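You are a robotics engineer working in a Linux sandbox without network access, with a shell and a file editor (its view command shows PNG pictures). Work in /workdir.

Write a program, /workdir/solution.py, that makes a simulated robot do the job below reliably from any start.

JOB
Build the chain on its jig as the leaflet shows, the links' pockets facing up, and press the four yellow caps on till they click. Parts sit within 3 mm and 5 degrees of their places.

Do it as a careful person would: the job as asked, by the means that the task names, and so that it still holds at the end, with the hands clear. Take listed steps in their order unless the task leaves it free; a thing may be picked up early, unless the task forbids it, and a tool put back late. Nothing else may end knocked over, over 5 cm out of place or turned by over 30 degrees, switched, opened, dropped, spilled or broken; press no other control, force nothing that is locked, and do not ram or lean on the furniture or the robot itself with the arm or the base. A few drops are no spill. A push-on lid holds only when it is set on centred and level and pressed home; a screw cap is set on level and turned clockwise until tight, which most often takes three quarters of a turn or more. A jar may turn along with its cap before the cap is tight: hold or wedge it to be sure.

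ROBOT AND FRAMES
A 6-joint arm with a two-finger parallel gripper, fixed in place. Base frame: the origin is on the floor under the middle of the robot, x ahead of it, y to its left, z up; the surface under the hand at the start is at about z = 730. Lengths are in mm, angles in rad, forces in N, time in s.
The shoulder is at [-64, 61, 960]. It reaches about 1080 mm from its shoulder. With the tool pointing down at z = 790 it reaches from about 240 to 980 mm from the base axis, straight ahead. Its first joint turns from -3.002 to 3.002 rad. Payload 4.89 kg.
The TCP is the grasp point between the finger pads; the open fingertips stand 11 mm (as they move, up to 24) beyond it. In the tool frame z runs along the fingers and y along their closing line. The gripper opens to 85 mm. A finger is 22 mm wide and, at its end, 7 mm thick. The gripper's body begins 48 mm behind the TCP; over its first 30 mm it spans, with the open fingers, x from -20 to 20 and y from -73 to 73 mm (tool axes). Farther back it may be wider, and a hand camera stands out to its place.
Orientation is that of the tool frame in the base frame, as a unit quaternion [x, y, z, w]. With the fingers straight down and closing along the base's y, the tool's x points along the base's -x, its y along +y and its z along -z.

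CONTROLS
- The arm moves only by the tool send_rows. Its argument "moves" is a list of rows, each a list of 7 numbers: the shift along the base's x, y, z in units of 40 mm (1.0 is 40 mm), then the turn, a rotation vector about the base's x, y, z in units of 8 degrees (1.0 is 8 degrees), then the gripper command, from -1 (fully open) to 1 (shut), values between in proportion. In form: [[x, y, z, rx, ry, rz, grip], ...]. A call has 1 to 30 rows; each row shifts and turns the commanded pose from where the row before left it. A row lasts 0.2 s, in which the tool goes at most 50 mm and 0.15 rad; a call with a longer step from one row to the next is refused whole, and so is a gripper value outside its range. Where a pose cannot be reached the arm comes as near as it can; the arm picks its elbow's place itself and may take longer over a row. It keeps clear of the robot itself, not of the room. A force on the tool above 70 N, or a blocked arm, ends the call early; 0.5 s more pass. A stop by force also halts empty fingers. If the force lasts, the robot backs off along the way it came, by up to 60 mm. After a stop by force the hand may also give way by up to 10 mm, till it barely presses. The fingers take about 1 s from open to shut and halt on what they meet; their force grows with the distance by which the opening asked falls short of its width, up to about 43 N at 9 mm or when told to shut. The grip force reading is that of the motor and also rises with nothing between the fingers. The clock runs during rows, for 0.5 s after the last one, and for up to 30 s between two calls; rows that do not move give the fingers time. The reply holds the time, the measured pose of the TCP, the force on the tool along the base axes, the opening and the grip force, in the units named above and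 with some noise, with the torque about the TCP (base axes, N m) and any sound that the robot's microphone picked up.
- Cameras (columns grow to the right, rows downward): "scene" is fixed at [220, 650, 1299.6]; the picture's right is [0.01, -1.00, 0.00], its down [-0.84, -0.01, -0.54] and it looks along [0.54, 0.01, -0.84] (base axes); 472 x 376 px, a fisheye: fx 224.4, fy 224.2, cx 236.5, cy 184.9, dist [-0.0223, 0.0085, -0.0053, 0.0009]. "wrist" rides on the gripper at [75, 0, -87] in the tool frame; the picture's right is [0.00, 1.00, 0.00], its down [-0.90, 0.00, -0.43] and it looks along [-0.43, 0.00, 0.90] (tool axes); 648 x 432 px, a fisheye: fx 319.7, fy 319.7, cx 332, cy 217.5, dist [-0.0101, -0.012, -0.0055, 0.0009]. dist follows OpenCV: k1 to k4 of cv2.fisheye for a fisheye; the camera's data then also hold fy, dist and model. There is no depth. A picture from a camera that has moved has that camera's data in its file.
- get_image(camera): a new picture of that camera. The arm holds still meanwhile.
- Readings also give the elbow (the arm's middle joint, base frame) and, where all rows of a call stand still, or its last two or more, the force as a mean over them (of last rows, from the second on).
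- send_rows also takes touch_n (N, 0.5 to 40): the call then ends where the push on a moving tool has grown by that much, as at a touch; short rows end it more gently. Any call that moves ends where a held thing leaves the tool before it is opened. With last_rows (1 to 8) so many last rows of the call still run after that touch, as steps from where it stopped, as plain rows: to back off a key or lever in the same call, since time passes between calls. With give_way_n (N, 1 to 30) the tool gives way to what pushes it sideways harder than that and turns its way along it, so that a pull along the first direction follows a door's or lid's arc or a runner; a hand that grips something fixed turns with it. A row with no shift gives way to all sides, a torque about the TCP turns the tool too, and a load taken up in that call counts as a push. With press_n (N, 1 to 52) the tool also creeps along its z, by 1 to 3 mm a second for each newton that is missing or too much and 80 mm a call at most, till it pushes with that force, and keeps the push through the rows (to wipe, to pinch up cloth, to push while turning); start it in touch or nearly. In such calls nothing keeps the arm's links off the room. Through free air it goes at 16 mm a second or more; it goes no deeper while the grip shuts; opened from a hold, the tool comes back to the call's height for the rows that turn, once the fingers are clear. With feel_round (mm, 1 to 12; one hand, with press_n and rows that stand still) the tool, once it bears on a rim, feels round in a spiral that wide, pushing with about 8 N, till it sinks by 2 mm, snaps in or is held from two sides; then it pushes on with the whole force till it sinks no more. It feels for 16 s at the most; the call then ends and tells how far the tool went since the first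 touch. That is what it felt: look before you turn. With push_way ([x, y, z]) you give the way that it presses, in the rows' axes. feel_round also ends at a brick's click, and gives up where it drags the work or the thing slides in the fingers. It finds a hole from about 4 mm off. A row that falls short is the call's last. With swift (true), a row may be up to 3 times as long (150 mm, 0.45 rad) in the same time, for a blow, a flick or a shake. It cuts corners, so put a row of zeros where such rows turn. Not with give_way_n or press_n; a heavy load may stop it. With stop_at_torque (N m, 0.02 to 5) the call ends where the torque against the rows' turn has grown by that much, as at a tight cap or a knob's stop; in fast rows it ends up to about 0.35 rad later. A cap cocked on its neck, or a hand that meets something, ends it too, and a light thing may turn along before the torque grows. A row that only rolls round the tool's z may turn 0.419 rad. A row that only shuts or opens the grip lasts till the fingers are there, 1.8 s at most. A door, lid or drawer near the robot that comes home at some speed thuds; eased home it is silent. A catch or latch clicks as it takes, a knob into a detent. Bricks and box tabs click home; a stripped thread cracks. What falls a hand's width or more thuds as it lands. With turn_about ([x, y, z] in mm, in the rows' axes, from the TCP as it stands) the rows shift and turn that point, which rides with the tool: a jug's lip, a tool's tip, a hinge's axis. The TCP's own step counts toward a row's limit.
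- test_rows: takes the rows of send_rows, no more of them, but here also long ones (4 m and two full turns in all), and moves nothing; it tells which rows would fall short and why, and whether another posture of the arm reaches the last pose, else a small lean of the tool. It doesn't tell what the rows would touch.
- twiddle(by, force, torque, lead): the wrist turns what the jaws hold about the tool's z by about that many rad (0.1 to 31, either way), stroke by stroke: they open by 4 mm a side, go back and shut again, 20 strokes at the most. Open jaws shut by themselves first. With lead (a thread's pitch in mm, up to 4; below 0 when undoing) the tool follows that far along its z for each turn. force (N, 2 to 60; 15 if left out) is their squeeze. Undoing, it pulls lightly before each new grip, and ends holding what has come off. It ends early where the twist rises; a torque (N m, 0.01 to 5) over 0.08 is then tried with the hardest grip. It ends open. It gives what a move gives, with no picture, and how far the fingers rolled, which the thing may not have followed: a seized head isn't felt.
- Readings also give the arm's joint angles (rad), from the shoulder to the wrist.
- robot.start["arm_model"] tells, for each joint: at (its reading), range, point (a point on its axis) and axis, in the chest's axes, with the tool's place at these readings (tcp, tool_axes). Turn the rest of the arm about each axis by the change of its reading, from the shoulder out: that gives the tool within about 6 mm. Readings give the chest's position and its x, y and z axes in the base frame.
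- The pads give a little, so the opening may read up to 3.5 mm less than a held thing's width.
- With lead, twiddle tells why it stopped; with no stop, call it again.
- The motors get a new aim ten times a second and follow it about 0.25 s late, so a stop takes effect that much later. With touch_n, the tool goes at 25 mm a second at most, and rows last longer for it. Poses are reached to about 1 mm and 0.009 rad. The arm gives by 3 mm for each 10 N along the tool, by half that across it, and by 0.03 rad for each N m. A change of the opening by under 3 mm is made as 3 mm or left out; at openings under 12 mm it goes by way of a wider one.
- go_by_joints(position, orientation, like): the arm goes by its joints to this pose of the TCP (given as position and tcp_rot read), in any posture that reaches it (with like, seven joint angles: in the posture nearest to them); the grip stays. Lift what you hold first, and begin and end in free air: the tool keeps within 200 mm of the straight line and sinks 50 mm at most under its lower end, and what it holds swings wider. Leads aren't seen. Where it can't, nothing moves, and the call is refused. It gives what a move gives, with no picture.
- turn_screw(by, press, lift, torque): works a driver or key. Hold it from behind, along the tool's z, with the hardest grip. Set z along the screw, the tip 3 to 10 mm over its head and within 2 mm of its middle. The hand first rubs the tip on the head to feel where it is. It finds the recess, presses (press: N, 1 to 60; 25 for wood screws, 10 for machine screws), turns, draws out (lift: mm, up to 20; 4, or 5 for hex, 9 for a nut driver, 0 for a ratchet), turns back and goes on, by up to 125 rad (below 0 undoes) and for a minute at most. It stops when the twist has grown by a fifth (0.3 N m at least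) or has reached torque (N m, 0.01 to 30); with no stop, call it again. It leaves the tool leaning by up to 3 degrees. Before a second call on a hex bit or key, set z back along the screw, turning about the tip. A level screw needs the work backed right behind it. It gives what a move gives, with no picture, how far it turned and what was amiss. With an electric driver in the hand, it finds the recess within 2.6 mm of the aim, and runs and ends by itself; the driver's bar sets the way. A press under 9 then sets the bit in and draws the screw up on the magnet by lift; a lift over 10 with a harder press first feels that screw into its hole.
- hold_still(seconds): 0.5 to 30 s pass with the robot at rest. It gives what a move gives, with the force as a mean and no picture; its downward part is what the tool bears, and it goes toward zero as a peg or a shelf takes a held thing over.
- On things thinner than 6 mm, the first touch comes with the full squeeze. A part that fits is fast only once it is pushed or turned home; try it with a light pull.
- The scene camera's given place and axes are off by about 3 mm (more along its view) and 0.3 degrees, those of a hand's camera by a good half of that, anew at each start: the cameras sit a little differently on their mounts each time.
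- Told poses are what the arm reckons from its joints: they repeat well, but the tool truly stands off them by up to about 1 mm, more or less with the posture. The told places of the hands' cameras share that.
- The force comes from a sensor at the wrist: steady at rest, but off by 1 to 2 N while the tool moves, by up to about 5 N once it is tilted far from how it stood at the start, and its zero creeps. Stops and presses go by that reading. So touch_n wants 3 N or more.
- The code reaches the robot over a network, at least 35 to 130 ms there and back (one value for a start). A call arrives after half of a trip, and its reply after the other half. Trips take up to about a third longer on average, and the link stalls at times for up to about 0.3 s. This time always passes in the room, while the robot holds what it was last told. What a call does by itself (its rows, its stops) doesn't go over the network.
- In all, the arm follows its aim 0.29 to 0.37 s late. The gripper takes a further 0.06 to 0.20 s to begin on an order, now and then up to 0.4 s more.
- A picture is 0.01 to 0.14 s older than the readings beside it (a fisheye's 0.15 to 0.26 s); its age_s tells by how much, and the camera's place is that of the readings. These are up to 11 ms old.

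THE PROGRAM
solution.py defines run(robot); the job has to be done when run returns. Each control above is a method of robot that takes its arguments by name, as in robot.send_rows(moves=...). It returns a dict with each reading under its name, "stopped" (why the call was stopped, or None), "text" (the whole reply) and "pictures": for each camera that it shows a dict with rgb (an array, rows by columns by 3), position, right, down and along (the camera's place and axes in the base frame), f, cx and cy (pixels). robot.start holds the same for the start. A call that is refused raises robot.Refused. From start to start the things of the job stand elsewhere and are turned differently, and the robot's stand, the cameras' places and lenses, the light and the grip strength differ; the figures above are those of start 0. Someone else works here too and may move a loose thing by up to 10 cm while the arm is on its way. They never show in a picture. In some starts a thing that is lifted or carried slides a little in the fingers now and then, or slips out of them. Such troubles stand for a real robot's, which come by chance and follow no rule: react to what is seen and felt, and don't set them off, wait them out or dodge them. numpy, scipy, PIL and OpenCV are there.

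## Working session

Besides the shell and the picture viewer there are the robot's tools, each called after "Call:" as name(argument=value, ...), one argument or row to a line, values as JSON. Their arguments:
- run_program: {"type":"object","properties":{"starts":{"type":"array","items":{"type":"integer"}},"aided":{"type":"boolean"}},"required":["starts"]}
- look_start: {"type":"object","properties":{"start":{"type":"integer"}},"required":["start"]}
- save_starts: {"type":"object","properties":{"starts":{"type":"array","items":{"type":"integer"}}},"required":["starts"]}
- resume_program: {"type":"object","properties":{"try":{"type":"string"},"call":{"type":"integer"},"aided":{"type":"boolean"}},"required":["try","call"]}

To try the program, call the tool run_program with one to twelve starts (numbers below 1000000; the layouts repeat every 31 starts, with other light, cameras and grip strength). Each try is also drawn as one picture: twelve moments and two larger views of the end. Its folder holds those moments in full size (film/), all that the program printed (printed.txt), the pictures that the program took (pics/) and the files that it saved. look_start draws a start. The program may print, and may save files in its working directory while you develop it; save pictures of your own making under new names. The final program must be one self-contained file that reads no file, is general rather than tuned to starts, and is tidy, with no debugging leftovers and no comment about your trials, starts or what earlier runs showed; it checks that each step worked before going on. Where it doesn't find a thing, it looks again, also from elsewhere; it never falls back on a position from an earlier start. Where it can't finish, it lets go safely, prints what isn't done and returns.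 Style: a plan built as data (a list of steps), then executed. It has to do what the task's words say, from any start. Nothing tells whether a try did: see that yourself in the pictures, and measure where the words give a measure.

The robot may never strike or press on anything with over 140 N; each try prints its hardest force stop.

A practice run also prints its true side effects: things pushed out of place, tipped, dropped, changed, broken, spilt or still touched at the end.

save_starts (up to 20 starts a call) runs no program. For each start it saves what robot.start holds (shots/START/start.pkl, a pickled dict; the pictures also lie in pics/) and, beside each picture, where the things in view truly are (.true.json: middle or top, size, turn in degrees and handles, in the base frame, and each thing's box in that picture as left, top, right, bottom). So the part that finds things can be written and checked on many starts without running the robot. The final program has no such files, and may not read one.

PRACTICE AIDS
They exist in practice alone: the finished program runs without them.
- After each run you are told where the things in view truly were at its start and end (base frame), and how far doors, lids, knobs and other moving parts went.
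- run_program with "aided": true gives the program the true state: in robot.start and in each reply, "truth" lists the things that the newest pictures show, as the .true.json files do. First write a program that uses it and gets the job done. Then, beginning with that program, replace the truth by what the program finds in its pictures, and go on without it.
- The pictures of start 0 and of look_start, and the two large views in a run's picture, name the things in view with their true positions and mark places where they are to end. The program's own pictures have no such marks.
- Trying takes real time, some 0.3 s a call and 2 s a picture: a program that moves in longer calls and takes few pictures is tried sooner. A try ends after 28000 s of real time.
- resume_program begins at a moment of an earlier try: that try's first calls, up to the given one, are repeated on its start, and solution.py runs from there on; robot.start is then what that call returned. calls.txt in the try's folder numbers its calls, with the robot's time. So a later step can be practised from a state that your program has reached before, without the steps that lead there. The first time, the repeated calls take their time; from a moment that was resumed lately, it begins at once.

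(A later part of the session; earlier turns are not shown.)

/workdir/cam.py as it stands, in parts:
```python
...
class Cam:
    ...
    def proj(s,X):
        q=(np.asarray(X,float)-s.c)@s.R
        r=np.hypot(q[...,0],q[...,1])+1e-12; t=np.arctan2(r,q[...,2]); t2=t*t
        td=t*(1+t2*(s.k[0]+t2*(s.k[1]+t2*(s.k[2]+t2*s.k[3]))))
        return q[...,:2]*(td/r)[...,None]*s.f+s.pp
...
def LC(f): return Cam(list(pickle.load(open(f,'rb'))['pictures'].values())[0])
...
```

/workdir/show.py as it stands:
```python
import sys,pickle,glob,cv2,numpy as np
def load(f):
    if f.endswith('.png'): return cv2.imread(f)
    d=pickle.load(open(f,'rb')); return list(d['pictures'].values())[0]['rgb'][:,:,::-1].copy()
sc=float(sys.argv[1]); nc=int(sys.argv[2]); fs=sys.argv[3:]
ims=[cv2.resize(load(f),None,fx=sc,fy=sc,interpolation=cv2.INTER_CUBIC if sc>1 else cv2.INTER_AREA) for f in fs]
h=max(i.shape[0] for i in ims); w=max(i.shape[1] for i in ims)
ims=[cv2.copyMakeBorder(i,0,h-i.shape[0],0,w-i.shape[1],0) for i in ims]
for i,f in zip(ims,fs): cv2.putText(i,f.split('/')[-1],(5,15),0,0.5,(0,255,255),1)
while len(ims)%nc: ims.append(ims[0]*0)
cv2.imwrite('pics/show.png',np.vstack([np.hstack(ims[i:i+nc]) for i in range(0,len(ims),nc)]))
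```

View /workdir/pics/show.png

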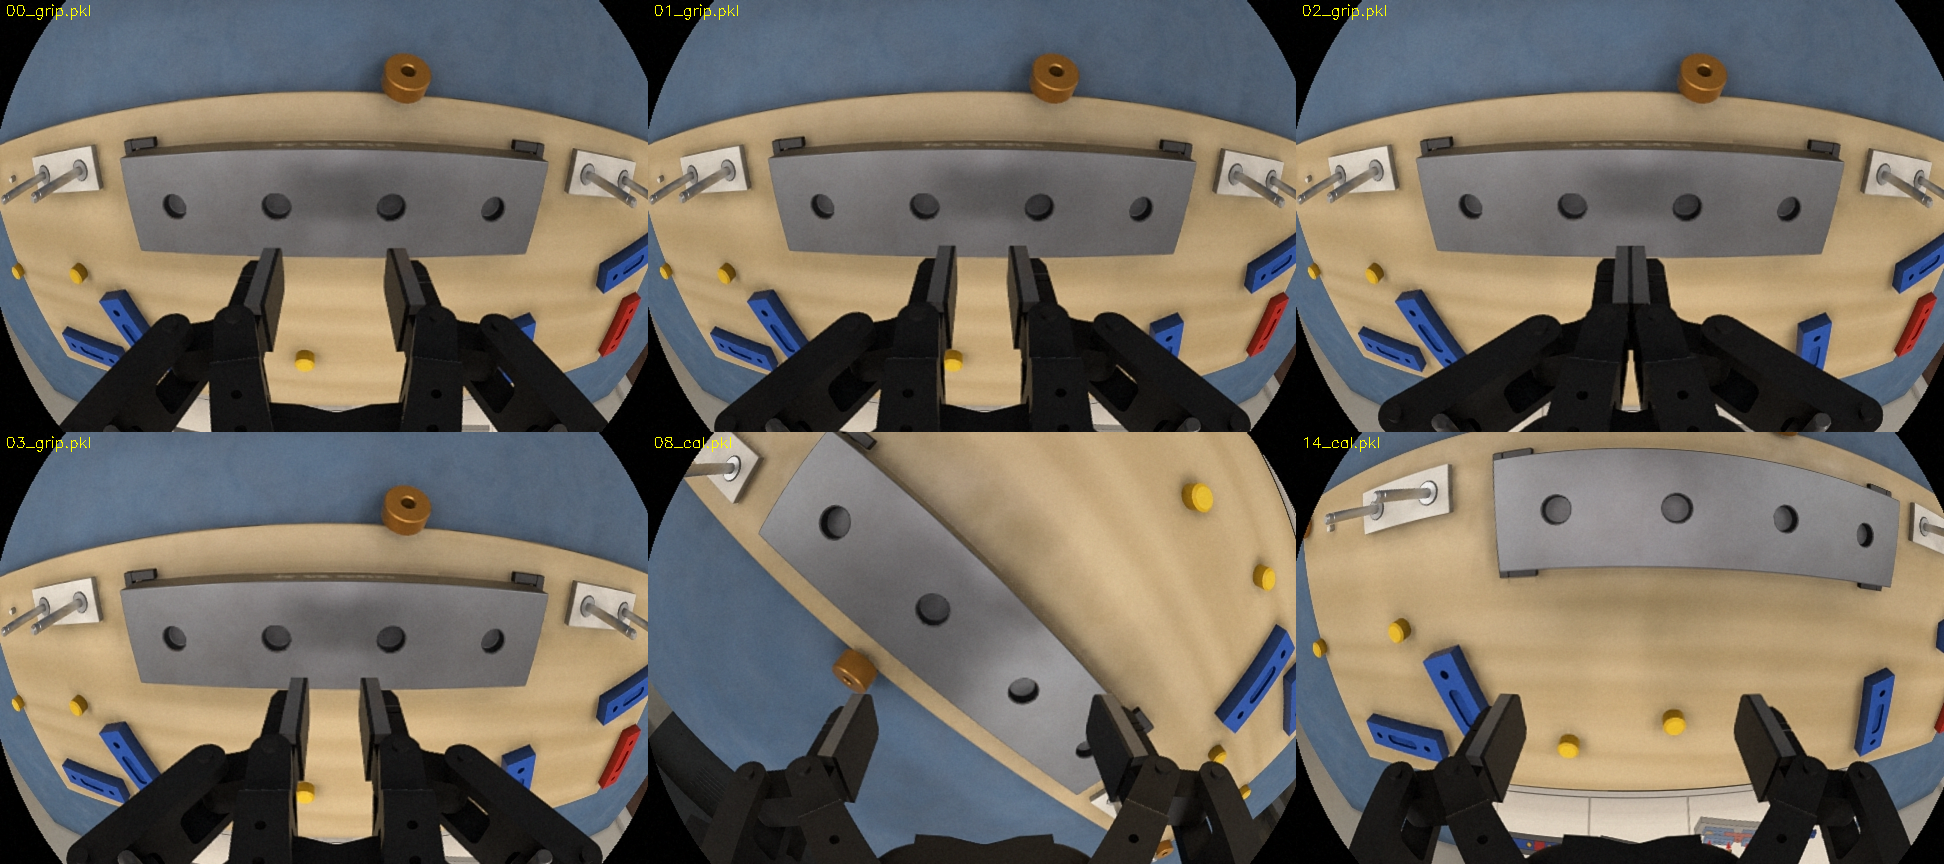

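```bash
cd /workdir
cat > t_cal.py <<'E'
from cam import *
import glob,copy
from scipy.spatial.transform import Rotation as Rot
from scipy.optimize import least_squares
CAM_R=np.array([[0,1,0],[-0.9022,0,-0.4312],[-0.4312,0,0.9022]]).T
fs=sorted(glob.glob('runs/006_start0/*cal.pkl')); cams=[LC(f) for f in fs]
for f,c in zip(fs,cams):
    d=pickle.load(open(f,'rb')); Rt=Rot.from_quat(d['pose'][1]).as_matrix()
    print(np.round(Rt.T@(c.c-d['pose'][0]),2),np.round(Rt.T@c.R[:,2],4),end=' | ')
print()
def corr(c,x):
    d=copy.copy(c); Rt=c.R@CAM_R.T; d.c=c.c+Rt@x[:3]; d.R=c.R@Rot.from_rotvec(x[3:6]*1e-3).as_matrix(); d.f=c.f*(1+x[6]*1e-3); return d
a=np.linspace(0,2*np.pi,40,endpoint=False); N=np.stack([np.cos(a),np.sin(a),0*a],1)
def model(j):
    P=np.concatenate([np.array([u,0,0])+N*j[4] for u in (-102,-34,34,102)]); R=Rot.from_euler('z',j[3],degrees=True).as_matrix()
    return P@R.T+j[:3], np.tile(N,(4,1))@R.T
def edges(c,P,Nn,reach):
    g=cv2.GaussianBlur(c.rgb.astype(np.float32).mean(2),(0,0),0.6)
    uv=c.proj(P); t=c.proj(P+0.1*np.cross([0,0,1],Nn))-uv; n=np.stack([t[:,1],-t[:,0]],1); n/=np.linalg.norm(n,axis=1)[:,None]
    n*=np.sign(((c.proj(P+0.1*Nn)-uv)*n).sum(1))[:,None]
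    s=np.arange(-reach,reach+.01,0.25); q=(uv[:,None]+s[None,:,None]*n[:,None]).astype(np.float32)
    pr=cv2.remap(g,q[...,0],q[...,1],cv2.INTER_CUBIC); d=pr[:,4:]-pr[:,:-4]; k=d.argmax(1); i=np.arange(len(k))
    ok=(k>0)&(k<d.shape[1]-1)&(d[i,k]>4)&(pr[:,-1]>60); k=np.clip(k,1,d.shape[1]-2)
    o=s[k+2]+0.25*0.5*(d[i,k-1]-d[i,k+1])/(d[i,k-1]-2*d[i,k]+d[i,k+1]-1e-9)
    return uv+o[:,None]*n,n,ok
for useF in (0,1):
  x=np.zeros(7); j=np.array([462,505,765.5,-45,8.5])
  for reach in (8,4,3,2.5):
    P,Nn=model(j); obs=[edges(corr(c,x),P,Nn,reach) for c in cams]
    def res(p,split=False):
        xx=p[:7].copy(); xx[6]*=useF; jj=np.r_[p[7:9],765.5,p[9:11]]; P,_=model(jj)
        r=[(((corr(c,xx).proj(P)-e)*n).sum(1))[ok] for c,(e,n,ok) in zip(cams,obs)]
        return r if split else np.concatenate(r)
    s=least_squares(res,np.r_[x,j[[0,1,3,4]]],loss='cauchy',f_scale=0.4); x=s.x[:7]; j=np.r_[s.x[7:9],765.5,s.x[9:11]]
  print(np.round(x,2),np.round(j,2),[f'{np.median(abs(r))*1.48:.2f}' for r in res(s.x,True)])
  x[6]*=useF
  for c,(e,n,ok) in zip(cams,obs):
    out=[]
    for h in range(4):
        m=ok&(np.arange(160)//40==h)
        if m.sum()<28: out.append('      -      '); continue
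        r=least_squares(lambda p:((corr(c,x).proj(model(j+np.r_[p[:2],0,0,p[2]])[0])-e)*n).sum(1)[m],np.zeros(3),loss='cauchy',f_scale=.4).x
        out.append(f'{r[0]:6.2f} {r[1]:6.2f}')
    if useF==0: print(' | '.join(out))
E
python3 t_cal.py
```

```text
[ 74.29   0.31 -86.74] [-4.320e-01  1.000e-04  9.019e-01] | [ 74.87   0.58 -86.55] [-0.4312  0.0018  0.9022] | [ 75.48   0.75 -86.82] [-4.297e-01  8.000e-04  9.030e-01] | [ 76.18   0.11 -86.91] [-0.4306  0.0019  0.9025] | [ 7.429e+01 -4.000e-02 -8.688e+01] [-0.4316 -0.003   0.9021] | [ 74.26  -0.96 -86.81] [-4.283e-01  4.000e-04  9.036e-01] | [ 75.43  -0.95 -86.46] [-0.4299  0.      0.9029] | [ 74.3    0.5  -86.63] [-4.316e-01 -5.000e-04  9.021e-01] | [ 74.53   0.46 -86.9 ] [-4.319e-01  3.000e-04  9.019e-01] | [ 74.11   0.84 -86.36] [-0.432  -0.0014  0.9019] | [ 74.09   0.12 -86.54] [-4.308e-01  3.000e-04  9.024e-01] | [ 74.32   0.77 -86.66] [-0.4322 -0.0018  0.9018] | [ 74.11   0.7  -86.76] [-0.4315 -0.0015  0.9021] | [ 74.48   0.78 -86.86] [-0.4321 -0.0016  0.9018] | 
[-6.400000e-01 -6.400000e-01 -1.300000e-01 -1.700000e+00 -7.600000e-01
 -1.180000e+00 -3.082323e+04] [462.87 505.87 765.5  -45.01   8.77] ['nan', 'nan', 'nan', 'nan', 'nan', 'nan', 'nan', 'nan', 'nan', 'nan', 'nan', 'nan', 'nan', 'nan']
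      -       |       -       |       -       |       -      
      -       |       -       |       -       |       -      
      -       |       -       |       -       |       -      
      -       |       -       |       -       |       -      
      -       |       -       |       -       |       -      
      -       |       -       |       -       |       -      
      -       |       -       |       -       |       -      
      -       |       -       |       -       |       -      
      -       |       -       |       -       |       -      
      -       |       -       |       -       |       -      
      -       |       -       |       -       |       -      
      -       |       -       |       -       |       -      
      -       |       -       |       -       |       -      
      -       |       -       |       -       |       -      
[-0.9  -0.73  0.85 -2.59 -0.2  -1.27 -4.44] [462.87 505.9  765.5  -45.     8.87] ['0.79', '0.71', '0.49', '0.52', '0.65', '0.48', '0.42', '0.78', '0.72', '0.38', '0.35', '1.10', '1.19', '0.66']
numpy/_core/fromnumeric.py:3860: RuntimeWarning: Mean of empty slice.
  return _methods._mean(a, axis=axis, dtype=dtype,
numpy/_core/_methods.py:144: RuntimeWarning: invalid value encountered in scalar divide
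  ret = ret.dtype.type(ret / rcount)
```

```bash
cd /workdir; python3 - <<'E'
import re
s=open('t_cal.py').read()
s=s.replace("x=s.x[:7];","x=s.x[:7]*np.r_[np.ones(6),useF];").replace("    print(np.round(Rt.T@(c.c-d['pose'][0]),2),np.round(Rt.T@c.R[:,2],4),end=' | ')","    Rt=c.R@CAM_R.T; print(np.round(c.c-d['pose'][0]-Rt@[75,0,-87],2),end='')")
s+='''
ims=[]
for i in (0,4,7,8,11,12):
    c=corr(cams[i],x); P,Nn=model(j); row=[]
    for h in range(4):
        m=np.arange(160)//40==h; uv=c.proj(P[m]); o=np.clip(np.round(uv.mean(0)).astype(int),30,[617,401]); K=5
        im=c.rgb[o[1]-30:o[1]+30,o[0]-30:o[0]+30,::-1]; im=(255*(im/255.)**.6).astype(np.uint8); im=cv2.resize(im,None,fx=K,fy=K,interpolation=cv2.INTER_CUBIC)
        for q,e,k in zip(uv,obs[i][0][m],obs[i][2][m]):
            cv2.circle(im,tuple(np.round((q-o+30.5)*K-.5).astype(int).tolist()),1,(0,255,0),-1)
            if k: cv2.circle(im,tuple(np.round((e-o+30.5)*K-.5).astype(int).tolist()),1,(0,0,255),-1)
        row.append(im)
    ims.append(np.vstack(row))
cv2.imwrite('pics/a.png',np.hstack(ims))
'''
open('t_cal.py','w').write(s)
E
python3 t_cal.py
```

```text
[ 0.29  0.82 -0.19][ 0.12  0.8  -0.45][ 0.18  1.07 -0.3 ][ 0.3   1.24 -0.14][ 0.37  0.74 -0.09][ 0.31  0.95 -0.43][ 0.56  0.94 -0.65][ 0.19  0.84 -0.34][ 0.02  0.73 -0.04][ 0.19  1.18 -0.57][ 0.51  0.72 -0.49][ 0.13  0.96 -0.26][ 0.26  1.04 -0.22][-0.01  0.85 -0.07]
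[-0.64 -0.67 -0.05 -1.8  -0.54 -1.08 -0.  ] [462.87 505.9  765.5  -45.02   8.84] ['0.75', '0.73', '0.49', '0.51', '0.64', '0.50', '0.43', '1.00', '0.83', '0.34', '0.36', '1.06', '1.20', '0.68']
  0.13  -0.22 |   0.07  -0.32 |  -0.04   0.00 |  -0.14   0.04
 -0.17  -0.20 |  -0.38  -0.25 |  -0.43  -0.16 |       -      
 -0.05  -0.01 |  -0.06   0.14 |   0.08  -0.05 |  -0.00  -0.17
 -0.13  -0.14 |   0.05   0.44 |  -0.02  -0.06 |       -      
      -       |  -0.05  -0.03 |  -0.10  -0.34 |   0.09   0.08
  0.06   0.14 |  -0.00   0.06 |  -0.04  -0.13 |  -0.28  -0.05
      -       |   0.15  -0.07 |   0.38   0.02 |  -0.09  -0.21
 -0.06  -0.40 |   0.04   0.30 |  -0.48  -0.14 |  -0.61   0.30
 -0.50   0.24 |  -0.28   0.05 |  -0.15  -0.06 |   0.01  -0.10
  0.08  -0.21 |   0.06  -0.03 |  -0.02   0.13 |  -0.19   0.31
  0.37  -0.35 |   0.14  -0.12 |   0.11   0.16 |   0.08   0.17
      -       |  -0.30  -0.29 |  -0.37  -0.07 |  -0.37   0.06
  0.31  -0.32 |   0.28  -0.26 |   0.28  -0.13 |  -0.25   0.35
  0.10   0.18 |   0.04  -0.10 |  -0.61  -0.01 |  -0.57   0.11
[-0.9  -0.73  0.85 -2.59 -0.2  -1.27 -4.44] [462.87 505.9  765.5  -45.     8.87] ['0.79', '0.71', '0.49', '0.52', '0.65', '0.48', '0.42', '0.78', '0.72', '0.38', '0.35', '1.10', '1.19', '0.66']
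```

View /workdir/pics/a.png

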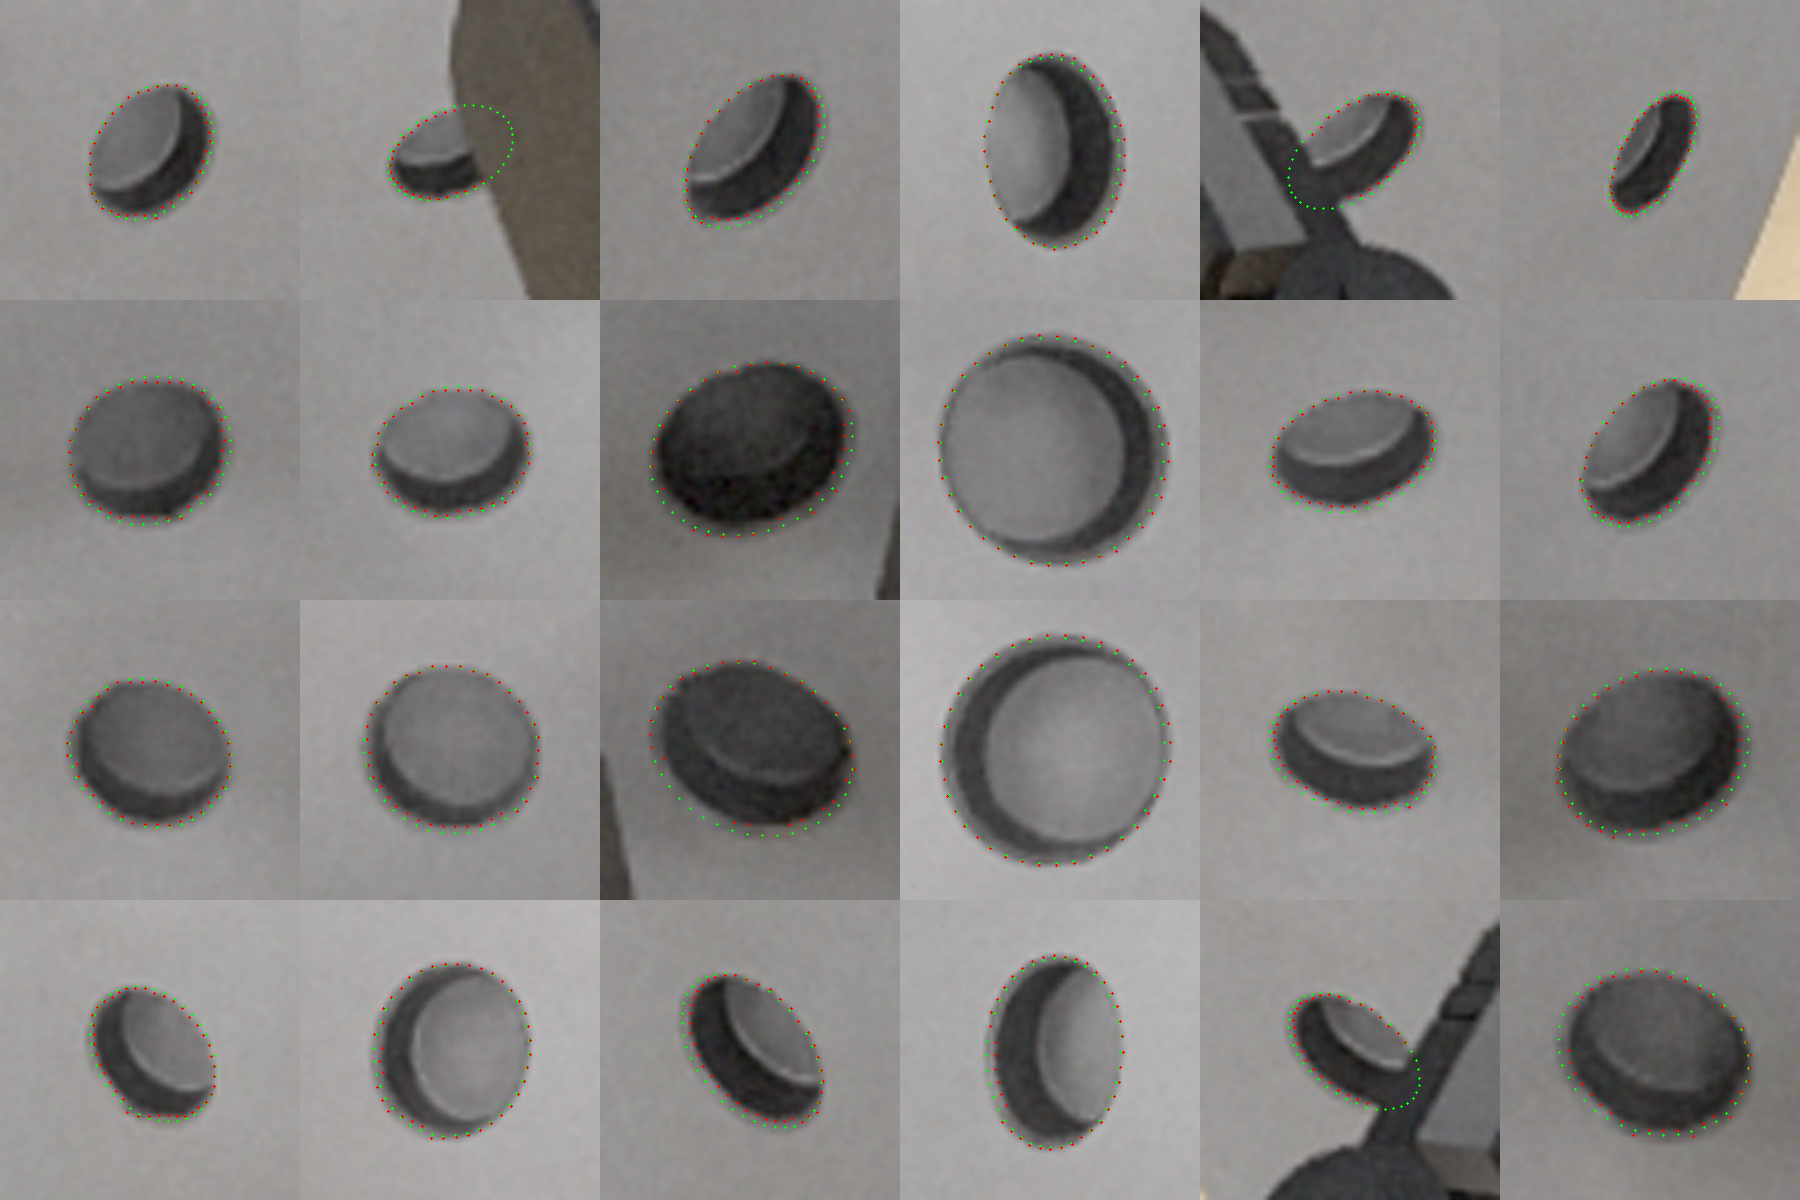

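```bash
cd /workdir; cat > base.py <<'E'
import numpy as np, cv2, pickle, json
from scipy.spatial.transform import Rotation as Rot
def down(yaw_deg):
    return Rot.from_euler('z',yaw_deg,degrees=True).as_matrix()@np.diag([-1.,1,-1])
CAM_P=np.array([75.,0,-87]); CAM_R=np.array([[0,1,0],[-0.9022,0,-0.4312],[-0.4312,0,0.9022]]).T
U=np.array([1,-1,0])/2**.5; V=np.array([1,1,0])/2**.5; Z=np.array([0,0,1.])
class Arm:
    def __init__(s,robot):
        s.r=robot; s.last=robot.start; s.g=1-s.last['grip_width']/42.5 if s.last['gripper_force']<5 else 1; s.g=max(s.g,-1); s.n=0
        s.p,s.R=s.meas()
    def meas(s):
        return np.array(s.last['position'],float),Rot.from_quat(s.last['tcp_rot']).as_matrix()
    def rows(s,moves,**k):
        s.last=s.r.send_rows(moves=[[float(x) for x in m] for m in moves],**k); return s.last
    def go(s,p=None,R=None,step=45,hold=1,tag=None,**k):
        p0,R0=s.p,s.R
        p=p0 if p is None else np.array(p,float); R=R0 if R is None else R
        d=p-p0; rv=Rot.from_matrix(R@R0.T).as_rotvec()
        n=int(max(1,np.ceil(np.linalg.norm(d)/step),np.ceil(np.linalg.norm(rv)/0.135)))
        rows=[list(d/n/40)+list(np.degrees(rv)/n/8)+[s.g]]*n+[[0]*6+[s.g]]*hold
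        s.p,s.R=p,R
        for i in range(0,len(rows),30):
            s.rows(rows[i:i+30],**k)
            if s.last['stopped']:
                m=s.meas()[0]; s.p=p0+d*((m-p0)@d)/(d@d+1e-9); break
        if tag: s.rep(tag,p)
        return s.last
    def rep(s,tag,p=None):
        p1,R1=s.meas(); p=s.p if p is None else p
        extra=[l for l in s.last['text'].split('\n') if not l.startswith(('time','posi','tcp','contact','ft_','grip','joint','elbow','chest'))]
        print(tag,np.round(p1,1),'err',np.round(p1-p,1),np.round(np.degrees(Rot.from_matrix(R1@s.R.T).as_rotvec()),1),'F',s.last['contact_force'],s.last['ft_torque'],'w',s.last['grip_width'],s.last['gripper_force'],' '.join(extra)[:150].replace('the force on the tool changed by as much as was asked; the commanded pose now lies on the row\'s line, as far along as the tool got','TOUCH'))
    def grip(s,w):
        s.g=float(np.clip(1-w/42.5,-1,1)); s.rows([[0]*6+[s.g]]*2)
    def pic(s,name,cam='wrist'):
        r=s.r.get_image(camera=cam); r["pose"]=(s.last["position"],s.last["tcp_rot"]); r['w']=s.last['grip_width']
        pickle.dump(r,open(f'{s.n:02d}_{name}.pkl','wb')); s.n+=1
        return r
    def over(s,xy,R,z=880):
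        s.go([s.p[0],s.p[1],z],hold=0); s.go([xy[0],xy[1],z],R)
E
cat base.py > solution.py; cat >> solution.py <<'E'
def run(robot):
    a=Arm(robot)
    J=np.array([462.6,505,0.]); P=lambda u,v,z:J+U*u+V*v+Z*z
    a.go(P(0,0,900),down(45))
    for i,(u0,u1,off) in enumerate([(200,34,0),(255,102,1.0),(-200,-34,1.6),(-255,-102,0)]):
        a.grip(30); a.over(P(u0,-25,0),down(45)); a.go(P(u0,-25,805),tag='at')
        if i==0: a.pic('pregrip')
        a.grip(0); a.rep('grip'); a.go(P(u0,-25,845),step=15,tag='lift')
        if i<2: a.pic('pinhand')
        a.go(P(u0,-25,900)); a.go(P(u1,off,900)); a.go(P(u1,off,834),tag='above')
        if i<2: a.pic('pinabove')
        a.go(P(u1,off,815),step=1.5,touch_n=5,tag='ins'); a.go(hold=2,tag='rest')
        a.grip(25); a.rep('open'); a.go(P(u1,0,850),step=15)
        if i==0: a.pic('pinset')
    a.go(P(0,0,860),down(45)); a.pic('pins')
    a.go(P(34,0,851),down(45)); a.grip(40); a.go(P(34,0,835)); a.pic('tip')
    for (x,y,yaw,u1,off) in [(447,761,63,68,0),(279,777,-23,-68,1.0)]:
        a.grip(55); a.over((x,y),down(yaw)); a.go([x,y,767],tag='at'); a.pic('linkpre'); a.grip(0); a.rep('grip'); a.go([x,y,800],step=15,tag='lift'); a.pic('linkhand')
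        a.over(P(u1,off,0),down(-45)); a.go(P(u1,off,853),tag='above'); a.pic('linkabove')
        for z in range(851,843,-1): a.go(P(u1,off,z),hold=2,tag='s')
        a.go(P(u1,off,785),step=3,touch_n=5,tag='ins');  a.go(hold=2,tag='rest'); a.pic('linkin')
        if a.p[2]>800: break
        a.grip(45); a.go(P(u1,0,880),step=20)
    a.pic('end')
E
```

```text
(no output)
```

Call:
run_program(
  starts=[0],
)

```text
start 0: the program ran to its end; ended at 165 s after 114 calls; force stops 0; side effects: outer link is still touched; picture: runs/007_start0/film.png
truly, at the start (base frame, mm): chain pin middle [264.0, 668.0, 775.0], turned -45.0 degrees; chain pin middle [586.0, 346.0, 775.0], turned -45.0 degrees; chain pin middle [625.0, 307.0, 775.0], turned -45.0 degrees; blue link middle [279.0, 777.0, 750.0], turned -113.0 degrees; blue link middle [808.0, 436.0, 750.0], turned 39.0 degrees; blue link middle [447.0, 761.0, 750.0], turned -27.0 degrees; blue link middle [705.0, 469.0, 750.0], turned 149.0 degrees; red link middle [312.0, 899.0, 750.0], turned -35.0 degrees; bronze roller middle [380.0, 481.0, 744.0], turned 123.0 degrees; bronze roller middle [708.0, 200.0, 750.0], turned 10.0 degrees; pin cap middle [593.0, 600.0, 749.0], turned 145.0 degrees; chain jig middle [462.0, 505.0, 754.0], turned -45.0 degrees
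truly, at the end (base frame, mm): chain pin middle [417.0, 506.0, 770.0], turned -45.0 degrees; chain pin middle [391.0, 577.0, 791.0], turned -43.0 degrees; chain pin middle [486.0, 481.0, 791.0], turned -47.0 degrees; blue link middle [415.0, 553.0, 785.0], turned -135.0 degrees; blue link middle [808.0, 436.0, 750.0], turned 39.0 degrees; blue link middle [510.0, 457.0, 774.0], turned -135.0 degrees; blue link middle [705.0, 469.0, 750.0], turned 149.0 degrees; red link middle [312.0, 899.0, 750.0], turned -35.0 degrees; bronze roller middle [380.0, 481.0, 744.0], turned 123.0 degrees; bronze roller middle [708.0, 200.0, 750.0], turned 10.0 degrees; pin cap middle [593.0, 600.0, 749.0], turned 145.0 degrees; chain jig middle [462.0, 505.0, 754.0], turned -45.0 degrees; chain kit board middle [530.0, 572.0, 740.0], turned -45.0 degrees; leaflet middle [717.0, 759.0, 863.0], turned -45.0 degrees
7, -0.74, 0.18]
s [509.6 457.3 844.5] err [-1.1  0.4 -0.5] [ 0.1 -0.   0.1] F [-0.6, -0.7, 0.3] [0.1, -0.1, 0.02] w 31.6 43.0 mean force: [-0.68, -0.76, 0.22]
s [509.8 457.  843.1] err [-0.9  0.1 -0.9] [ 0.1 -0.   0.1] F [-0.5, -0.3, 0.5] [0.05, -0.09, 0.0] w 31.6 42.5 mean force: [-0.58, -0.36, 0.29]
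ins [509.8 457.5 790.9] err [-0.9  0.6  5.9] [ 0.  -0.3  0.1] F [-0.6, 0.1, 1.6] [0.14, -0.02, 0.01] w 31.6 42.7 stopped in row 20: TOUCH
rest [509.8 457.4 790.9] err [-0.9  0.5 -0. ] [ 0.  -0.3  0.1] F [0.0, -0.2, 0.9] [0.08, -0.04, -0.01] w 31.6 42.9 mean force: [-0.23, -0.16, 1.16]
at [277.8 778.  767.1] err [-1.2  1.   0.1] [0. 0. 0.] F [-0.9, 0.3, 1.3] [-0.05, -0.15, 0.0] w 54.9 0.0 
grip [277.8 777.9 766.9] err [-1.2  0.9 -0.1] [0. 0. 0.] F [-1.0, 0.4, 1.3] [-0.05, -0.14, -0.01] w 31.6 42.8 mean force: [-1.0, 0.27, 1.37]
lift [277.5 777.6 800. ] err [-1.5  0.6  0. ] [0. 0. 0.] F [0.2, 0.1, -1.8] [-0.01, 0.01, -0.02] w 31.6 42.7 
above [414.5 554.7 852.5] err [-0.7  0.9 -0.5] [ 0.1 -0.1  0.1] F [0.0, -0.1, 0.2] [0.02, 0.0, 0.01] w 31.6 42.9 
s [414.5 554.8 850.6] err [-0.7  1.  -0.4] [ 0.1 -0.   0.1] F [0.0, 0.8, 0.1] [-0.1, -0.01, 0.0] w 31.6 42.6 mean force: [0.1, 0.72, 0.03]
s [414.4 554.8 849.9] err [-0.8  1.  -0.1] [ 0.1 -0.   0.1] F [0.0, 0.8, 0.0] [-0.11, -0.01, -0.01] w 31.6 43.1 mean force: [0.12, 0.76, 0.05]
s [414.4 554.7 848.6] err [-0.8  0.9 -0.4] [ 0.1 -0.   0.1] F [-0.1, 0.7, -0.5] [-0.09, -0.03, -0.02] w 31.6 42.0 mean force: [0.0, 0.52, -0.45]
s [414.4 554.7 848.2] err [-0.8  0.9  0.2] [ 0.1 -0.   0.1] F [0.0, 0.5, -0.5] [-0.06, -0.01, -0.02] w 31.6 42.9 mean force: [-0.07, 0.51, -0.61]
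s [414.4 554.7 846.5] err [-0.8  0.9 -0.5] [ 0.1 -0.   0.1] F [-0.2, 0.4, 0.4] [-0.04, -0.02, -0.01] w 31.6 42.8 mean force: [-0.24, 0.38, 0.5]
s [414.5 554.7 845.9] err [-0.7  0.9 -0.1] [ 0.1 -0.   0.1] F [-0.2, 0.4, 0.4] [-0.05, -0.04, -0.01] w 31.6 42.7 mean force: [-0.22, 0.42, 0.54]
s [414.2 554.6 844.2] err [-1.   0.8 -0.8] [ 0.1 -0.   0.1] F [-0.3, -0.1, -0.2] [0.01, -0.05, -0.01] w 31.6 42.5 mean force: [-0.2, 0.1, -0.07]
s [414.2 554.7 843.8] err [-1.   0.9 -0.2] [ 0.1 -0.   0.1] F [-0.2, -0.1, -0.2] [0.02, -0.04, -0.01] w 31.6 42.7 mean force: [-0.24, 0.03, -0.19]
ins [414.  554.7 801.8] err [-1.2  0.9 16.8] [-0.1 -0.2  0.1] F [-0.4, -0.5, 1.8] [-0.02, -0.08, 0.02] w 31.6 43.1 stopped in row 17: TOUCH
rest [414.  554.7 801.9] err [-1.2  0.9  0.1] [-0.1 -0.2  0.1] F [-0.6, -0.7, 1.5] [0.0, -0.1, 0.01] w 31.6 42.8 mean force: [-0.41, -0.68, 1.71]
```

```bash
cd /workdir; head -40 runs/007_start0/printed.txt | cut -c1-140; python3 show.py 1 3 runs/007_start0/{00,01,02,03,06,07,08,09,11}*.pkl
```

```text
at [585.6 345.8 804.9] err [-0.7 -0.1 -0.1] [-0.   0.1  0.2] F [-0.5, -0.7, 1.6] [0.09, -0.08, -0.01] w 30.5 0.0 
grip [585.6 345.7 805. ] err [-0.7 -0.2  0. ] [-0.   0.1  0.2] F [-0.5, -0.4, 1.3] [0.03, -0.09, -0.01] w 7.3 42.3 mean force: [-0.52, -0.52
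lift [586.1 345.7 845.4] err [-0.2 -0.2  0.4] [-0.   0.1  0.2] F [-0.9, -0.4, 0.8] [0.06, -0.13, -0.02] w 7.3 42.4 
above [486.3 481.2 834.2] err [-0.3  0.2  0.2] [0. 0. 0.] F [-1.0, 0.4, 0.1] [-0.07, -0.14, 0.0] w 7.3 42.2 
ins [486.3 481.2 821.1] err [-0.3  0.2  6.1] [-0.   0.1  0. ] F [-1.2, -0.8, 0.8] [0.09, -0.15, -0.01] w 7.3 42.2 stopped in row 11: TOUCH
rest [486.3 481.2 821.1] err [-0.3  0.2 -0. ] [-0.   0.1  0.2] F [-1.1, -0.8, 0.6] [0.08, -0.14, -0.01] w 7.3 42.4 mean force: [-1.1, -0.86,
open [486.3 481.2 821.1] err [-0.3  0.2 -0. ] [0. 0. 0.] F [-1.1, -0.9, 0.7] [0.12, -0.15, 0.0] w 24.9 0.0 mean force: [-1.04, -0.77, 0.71]
at [625.1 306.9 804.3] err [-0.1 -0.1 -0.7] [-0.   0.1  0.1] F [-1.0, -0.8, 0.9] [0.12, -0.15, 0.01] w 30.0 0.1 
grip [625.1 306.9 804.4] err [-0.1 -0.1 -0.6] [0.  0.  0.1] F [-0.7, -0.9, 1.1] [0.14, -0.12, 0.0] w 7.3 42.2 mean force: [-0.81, -0.64, 0.9
lift [625.2 307.1 844.3] err [-0.   0.1 -0.7] [-0.   0.1  0.1] F [0.0, -0.8, 0.2] [0.11, -0.02, -0.02] w 7.3 42.7 
above [535.1 433.1 833.8] err [-0.3 -0.5 -0.2] [0. 0. 0.] F [0.1, -0.2, 0.3] [0.03, 0.01, 0.0] w 7.3 42.4 
ins [534.9 433.1 820.4] err [-0.5 -0.5  5.4] [-0.   0.1  0. ] F [-0.3, -0.9, 1.6] [0.09, 0.0, 0.0] w 7.3 42.4 stopped in row 12: TOUCH
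rest [534.9 433.1 820.4] err [-0.5 -0.5 -0. ] [-0.   0.1  0.2] F [-0.2, -0.8, 1.2] [0.08, 0.01, -0.01] w 7.3 42.0 mean force: [-0.11, -0.76,
open [534.9 433.1 820.4] err [-0.5 -0.5 -0. ] [-0.   0.1  0.2] F [0.0, -0.7, 1.3] [0.11, 0.01, -0.01] w 24.9 0.1 mean force: [-0.01, -0.69, 
at [303.6 628.4 805. ] err [ 0.1 -0.3  0. ] [-0.   0.1  0. ] F [-0.2, -0.8, 0.4] [0.12, -0.05, -0.01] w 30.0 0.0 
grip [303.5 628.4 805. ] err [-0.  -0.3  0. ] [-0.   0.1  0. ] F [-0.2, -0.7, 0.8] [0.13, -0.04, -0.01] w 7.3 42.3 mean force: [-0.23, -0.71
lift [303.5 628.3 844.4] err [-0.  -0.4 -0.6] [-0.   0.1  0. ] F [-0.8, -0.3, -0.1] [0.04, -0.12, -0.04] w 7.3 42.4 
above [439.2 530.1 833.6] err [-0.5 -0.1 -0.4] [-0.   0.1  0. ] F [-1.0, -0.4, 0.3] [0.05, -0.15, -0.01] w 7.3 42.7 
ins [439.5 530.4 828.9] err [-0.2  0.2 13.9] [-0.   0.1  0. ] F [-0.8, -0.6, 2.0] [0.08, -0.13, 0.0] w 7.3 41.9 stopped in row 6: TOUCH
rest [439.5 530.4 828.9] err [-0.2  0.2 -0. ] [-0.   0.1  0. ] F [-1.0, -0.6, 1.6] [0.08, -0.16, -0.01] w 7.3 42.5 mean force: [-0.76, -0.54
open [439.5 530.4 828.9] err [-0.2  0.2 -0. ] [-0.   0.1  0. ] F [-0.8, -0.5, 2.0] [0.06, -0.12, -0.01] w 24.9 0.0 mean force: [-0.79, -0.59
at [264.1 667.7 805.1] err [-0.5  0.1  0.1] [-0.   0.1  0. ] F [-0.4, -0.7, 0.8] [0.11, -0.05, -0.02] w 30.0 0.0 
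grip [264.  667.7 805. ] err [-0.6  0.1  0. ] [-0.   0.1  0. ] F [-0.3, -0.4, 0.9] [0.06, -0.05, -0.02] w 7.3 42.3 mean force: [-0.28, -0.6,
lift [264.  667.5 845.2] err [-0.6 -0.1  0.2] [-0.   0.1  0. ] F [-0.4, -0.4, 0.7] [0.06, -0.08, -0.03] w 7.3 42.1 
above [390.1 577.5 833.9] err [-0.4  0.4 -0.1] [-0.   0.1  0. ] F [-0.7, 0.1, 0.7] [-0.01, -0.09, 0.0] w 7.3 42.2 
ins [390.3 577.5 821.2] err [-0.2  0.4  6.2] [-0.   0.1  0. ] F [-0.3, -0.2, 1.5] [0.0, -0.06, 0.0] w 7.3 42.8 stopped in row 11: TOUCH
rest [390.3 577.5 821.2] err [-0.2  0.4 -0. ] [-0.   0.1  0. ] F [-0.4, -0.1, 1.7] [0.0, -0.08, 0.0] w 7.3 42.3 mean force: [-0.42, -0.14, 1
open [390.3 577.5 821.2] err [-0.2  0.4 -0. ] [-0.   0.1  0. ] F [-0.3, 0.0, 1.4] [0.0, -0.07, 0.0] w 24.9 0.1 mean force: [-0.41, -0.09, 1.
at [446.  760.9 766.9] err [-1.  -0.1 -0.1] [ 0.1  0.2 -0.1] F [-0.1, -0.1, 1.0] [0.01, -0.02, -0.02] w 54.9 0.1 
grip [445.9 760.9 767.1] err [-1.1 -0.1  0.1] [ 0.   0.2 -0.1] F [-0.5, -1.2, 1.6] [0.21, -0.08, -0.01] w 31.6 42.5 mean force: [-0.07, -0.7
lift [446.  760.7 799.6] err [-1.  -0.3 -0.4] [ 0.   0.2 -0.1] F [-0.2, -0.6, -1.4] [0.06, -0.04, -0.02] w 31.6 42.4 
above [509.5 457.3 852.8] err [-1.2  0.4 -0.2] [ 0.1 -0.   0.1] F [-0.3, -0.8, -0.1] [0.1, -0.05, -0.01] w 31.6 43.2 
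s [509.6 457.2 850.3] err [-1.1  0.3 -0.7] [ 0.1 -0.   0.1] F [-0.2, -0.4, 0.3] [0.06, -0.04, 0.0] w 31.6 42.6 mean force: [-0.32, -0.4, 0.1
s [509.6 457.1 849.8] err [-1.1  0.2 -0.2] [ 0.1 -0.   0.1] F [-0.1, -0.5, 0.3] [0.07, -0.02, 0.01] w 31.6 42.8 mean force: [-0.17, -0.42, 0
s [509.9 457.  848.7] err [-0.8  0.1 -0.3] [ 0.1 -0.   0.1] F [-0.1, -0.3, 0.4] [0.04, -0.02, 0.0] w 31.6 42.7 mean force: [-0.16, -0.43, 0.
s [509.6 457.  847.3] err [-1.1  0.1 -0.7] [ 0.1 -0.   0.1] F [0.4, -0.4, 0.0] [0.05, 0.03, 0.01] w 31.6 42.4 mean force: [0.38, -0.5, -0.21
s [509.6 457.  847. ] err [-1.1  0.1  0. ] [ 0.1 -0.   0.1] F [0.5, -0.4, -0.1] [0.06, 0.04, 0.01] w 31.6 43.2 mean force: [0.5, -0.5, -0.21
s [509.8 457.1 845.6] err [-0.9  0.2 -0.4] [ 0.1 -0.   0.1] F [-0.8, -0.8, 0.3] [0.11, -0.14, 0.01] w 31.6 43.0 mean force: [-0.57, -0.74, 0
s [509.6 457.3 844.5] err [-1.1  0.4 -0.5] [ 0.1 -0.   0.1] F [-0.6, -0.7, 0.3] [0.1, -0.1, 0.02] w 31.6 43.0 mean force: [-0.68, -0.76, 0.2
s [509.8 457.  843.1] err [-0.9  0.1 -0.9] [ 0.1 -0.   0.1] F [-0.5, -0.3, 0.5] [0.05, -0.09, 0.0] w 31.6 42.5 mean force: [-0.58, -0.36, 0.
```

View /workdir/pics/show.png

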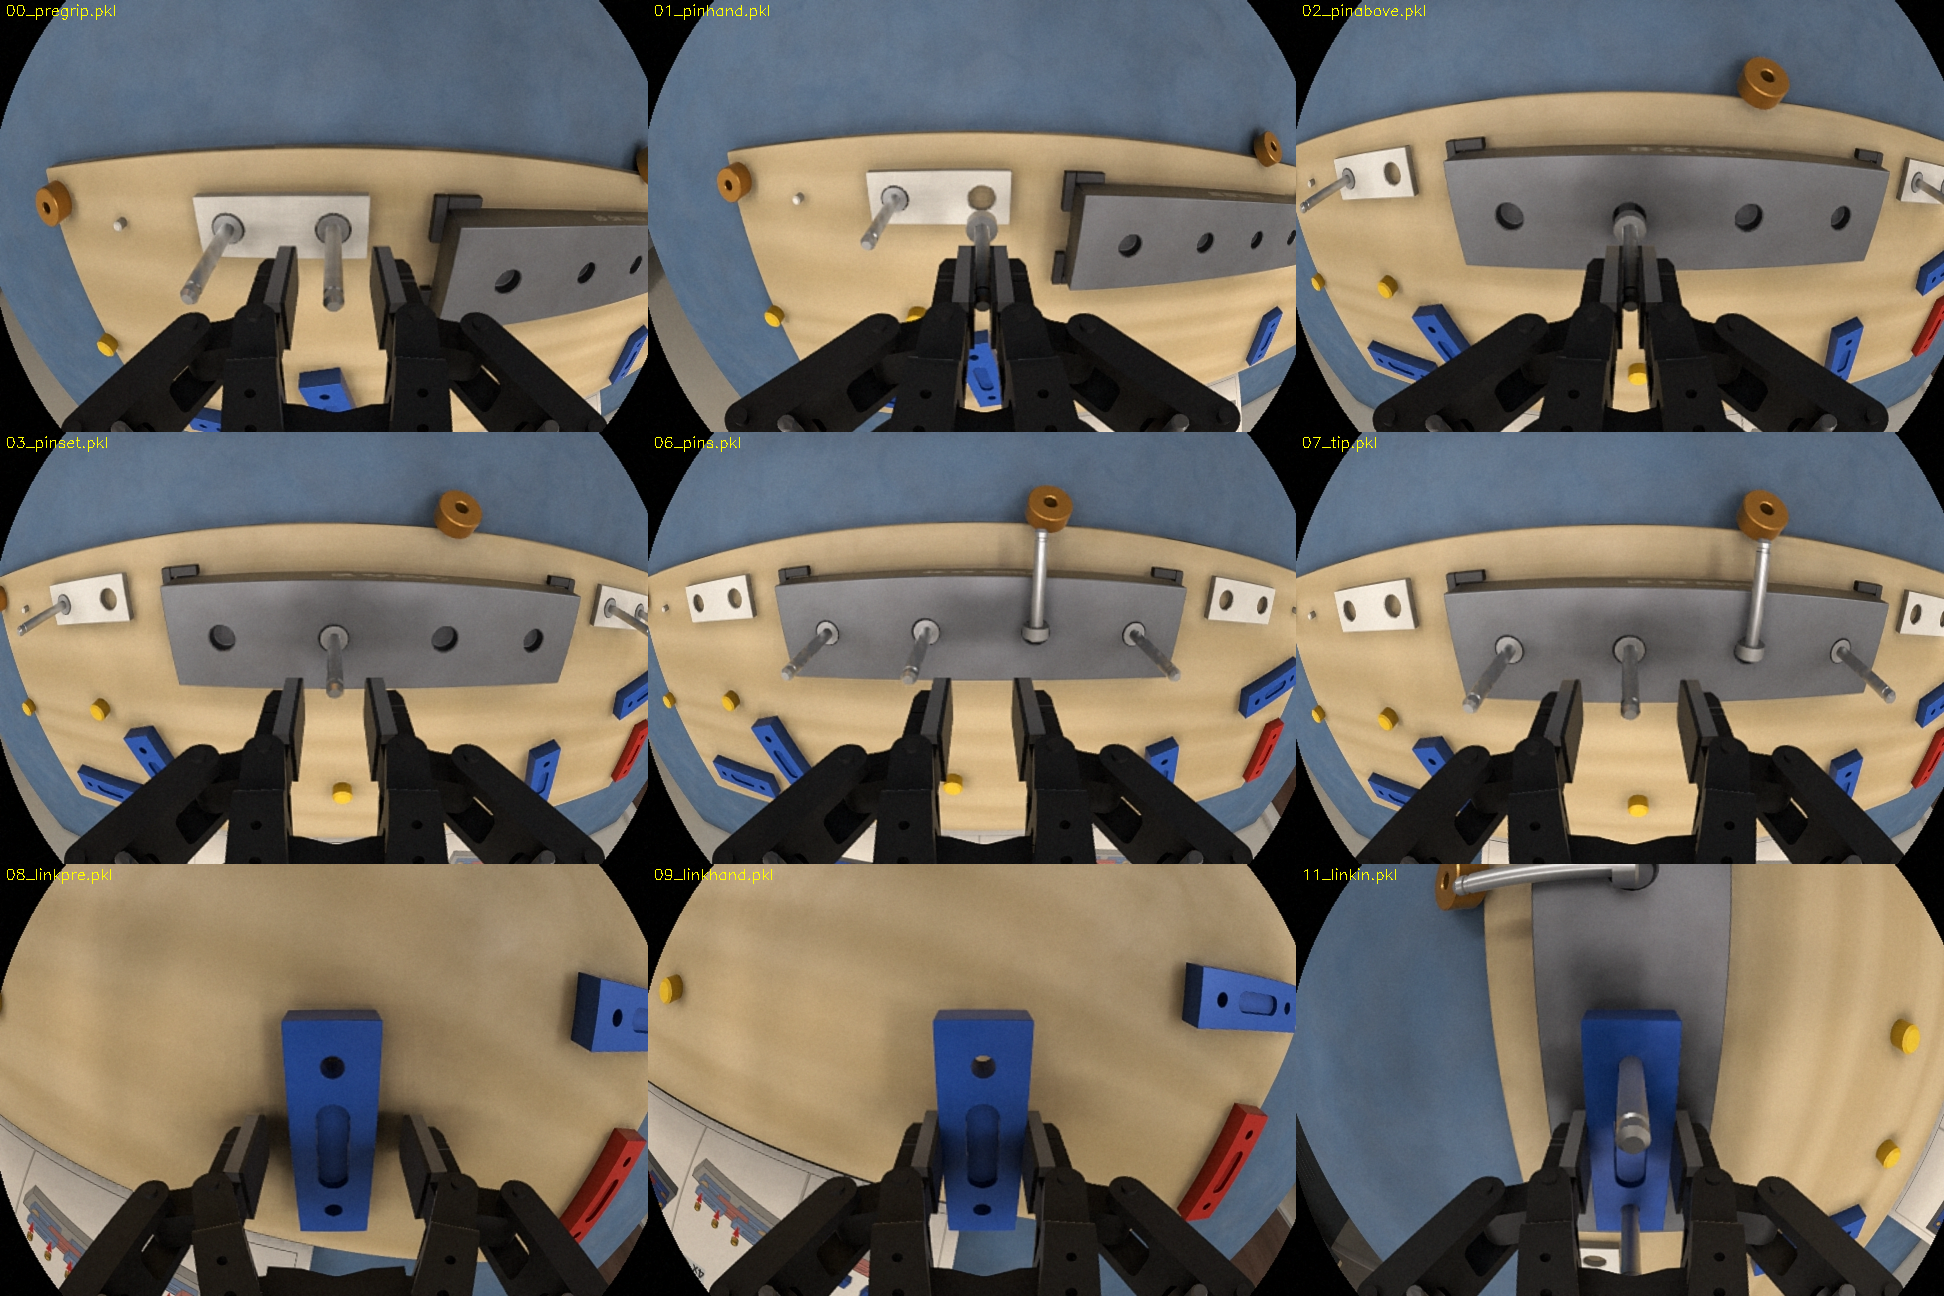

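```bash
cd /workdir
ls runs/007_start0/pics | head -5; ls runs/005_start0/pics | head -8; tail -3 runs/007_start0/calls.txt | cut -c1-200; grep -h -o '{"name": "\(chain kit board\|leaflet\)[^}]*}' shots/*/pics/*.true.json | cut -c1-170 | sort | uniq | head -8; python3 - <<'E'
import pickle,glob
for f in glob.glob('runs/005_start0/*.pkl'):
    for t in pickle.load(open(f,'rb'))['truth']:
        if t['name']=='leaflet': print(t); break
    else: continue
    break
import cv2; print(cv2.imread('runs/007_start0/film/05_'+glob.glob('runs/007_start0/film/05_*')[0].split('05_')[1]).shape, cv2.imread('runs/007_start0/film.png').shape)
E
```

```text
000_scene.json
000_scene.png
000_wrist.json
000_wrist.png
007_wrist.json
000_scene.json
000_scene.png
000_wrist.json
000_wrist.png
002_wrist.json
002_wrist.png
006_wrist.json
006_wrist.png
112 165.1 s send_rows
113 165.2 s get_image
114 165.3 s get_image
{"name": "chain kit board", "centre": [459.0, 572.0, 740.0], "size": [800.0, 320.0, 20.0], "yaw": -45.0, "tilt": 0, "foot_top_z": [730.0, 750.0], "box": [136, 108, 268, 1
{"name": "chain kit board", "centre": [459.0, 572.0, 740.0], "size": [800.0, 320.0, 20.0], "yaw": -45.0, "tilt": 0, "foot_top_z": [730.0, 750.0], "box": [265, -129, 675, 
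{"name": "chain kit board", "centre": [459.0, 643.0, 740.0], "size": [800.0, 320.0, 20.0], "yaw": -45.0, "tilt": 0, "foot_top_z": [730.0, 750.0], "box": [233, 63, 625, 41
{"name": "chain kit board", "centre": [459.0, 643.0, 740.0], "size": [800.0, 320.0, 20.0], "yaw": -45.0, "tilt": 0, "foot_top_z": [730.0, 750.0], "box": [51, 161, 168, 20
{"name": "chain kit board", "centre": [530.0, 572.0, 740.0], "size": [800.0, 320.0, 20.0], "yaw": -45.0, "tilt": 0, "foot_top_z": [730.0, 750.0], "box": [214, -10, 586, 3
{"name": "chain kit board", "centre": [530.0, 572.0, 740.0], "size": [800.0, 320.0, 20.0], "yaw": -45.0, "tilt": 0, "foot_top_z": [730.0, 750.0], "box": [76, 227, 300, 43
{"name": "chain kit board", "centre": [600.0, 572.0, 740.0], "size": [800.0, 320.0, 20.0], "yaw": -45.0, "tilt": 0, "foot_top_z": [730.0, 750.0], "box": [211, 39, 566, 39
{"name": "chain kit board", "centre": [600.0, 572.0, 740.0], "size": [800.0, 320.0, 20.0], "yaw": -45.0, "tilt": 0, "foot_top_z": [730.0, 750.0], "box": [234, 122, 364, 1
{'name': 'leaflet', 'centre': [717.0, 759.0, 863.0], 'size': [420.0, 193.0, 265.0], 'yaw': -45.0, 'tilt': 0, 'foot_top_z': [730.0, 995.0]}
(400, 640, 3) (1000, 1280, 3)
```

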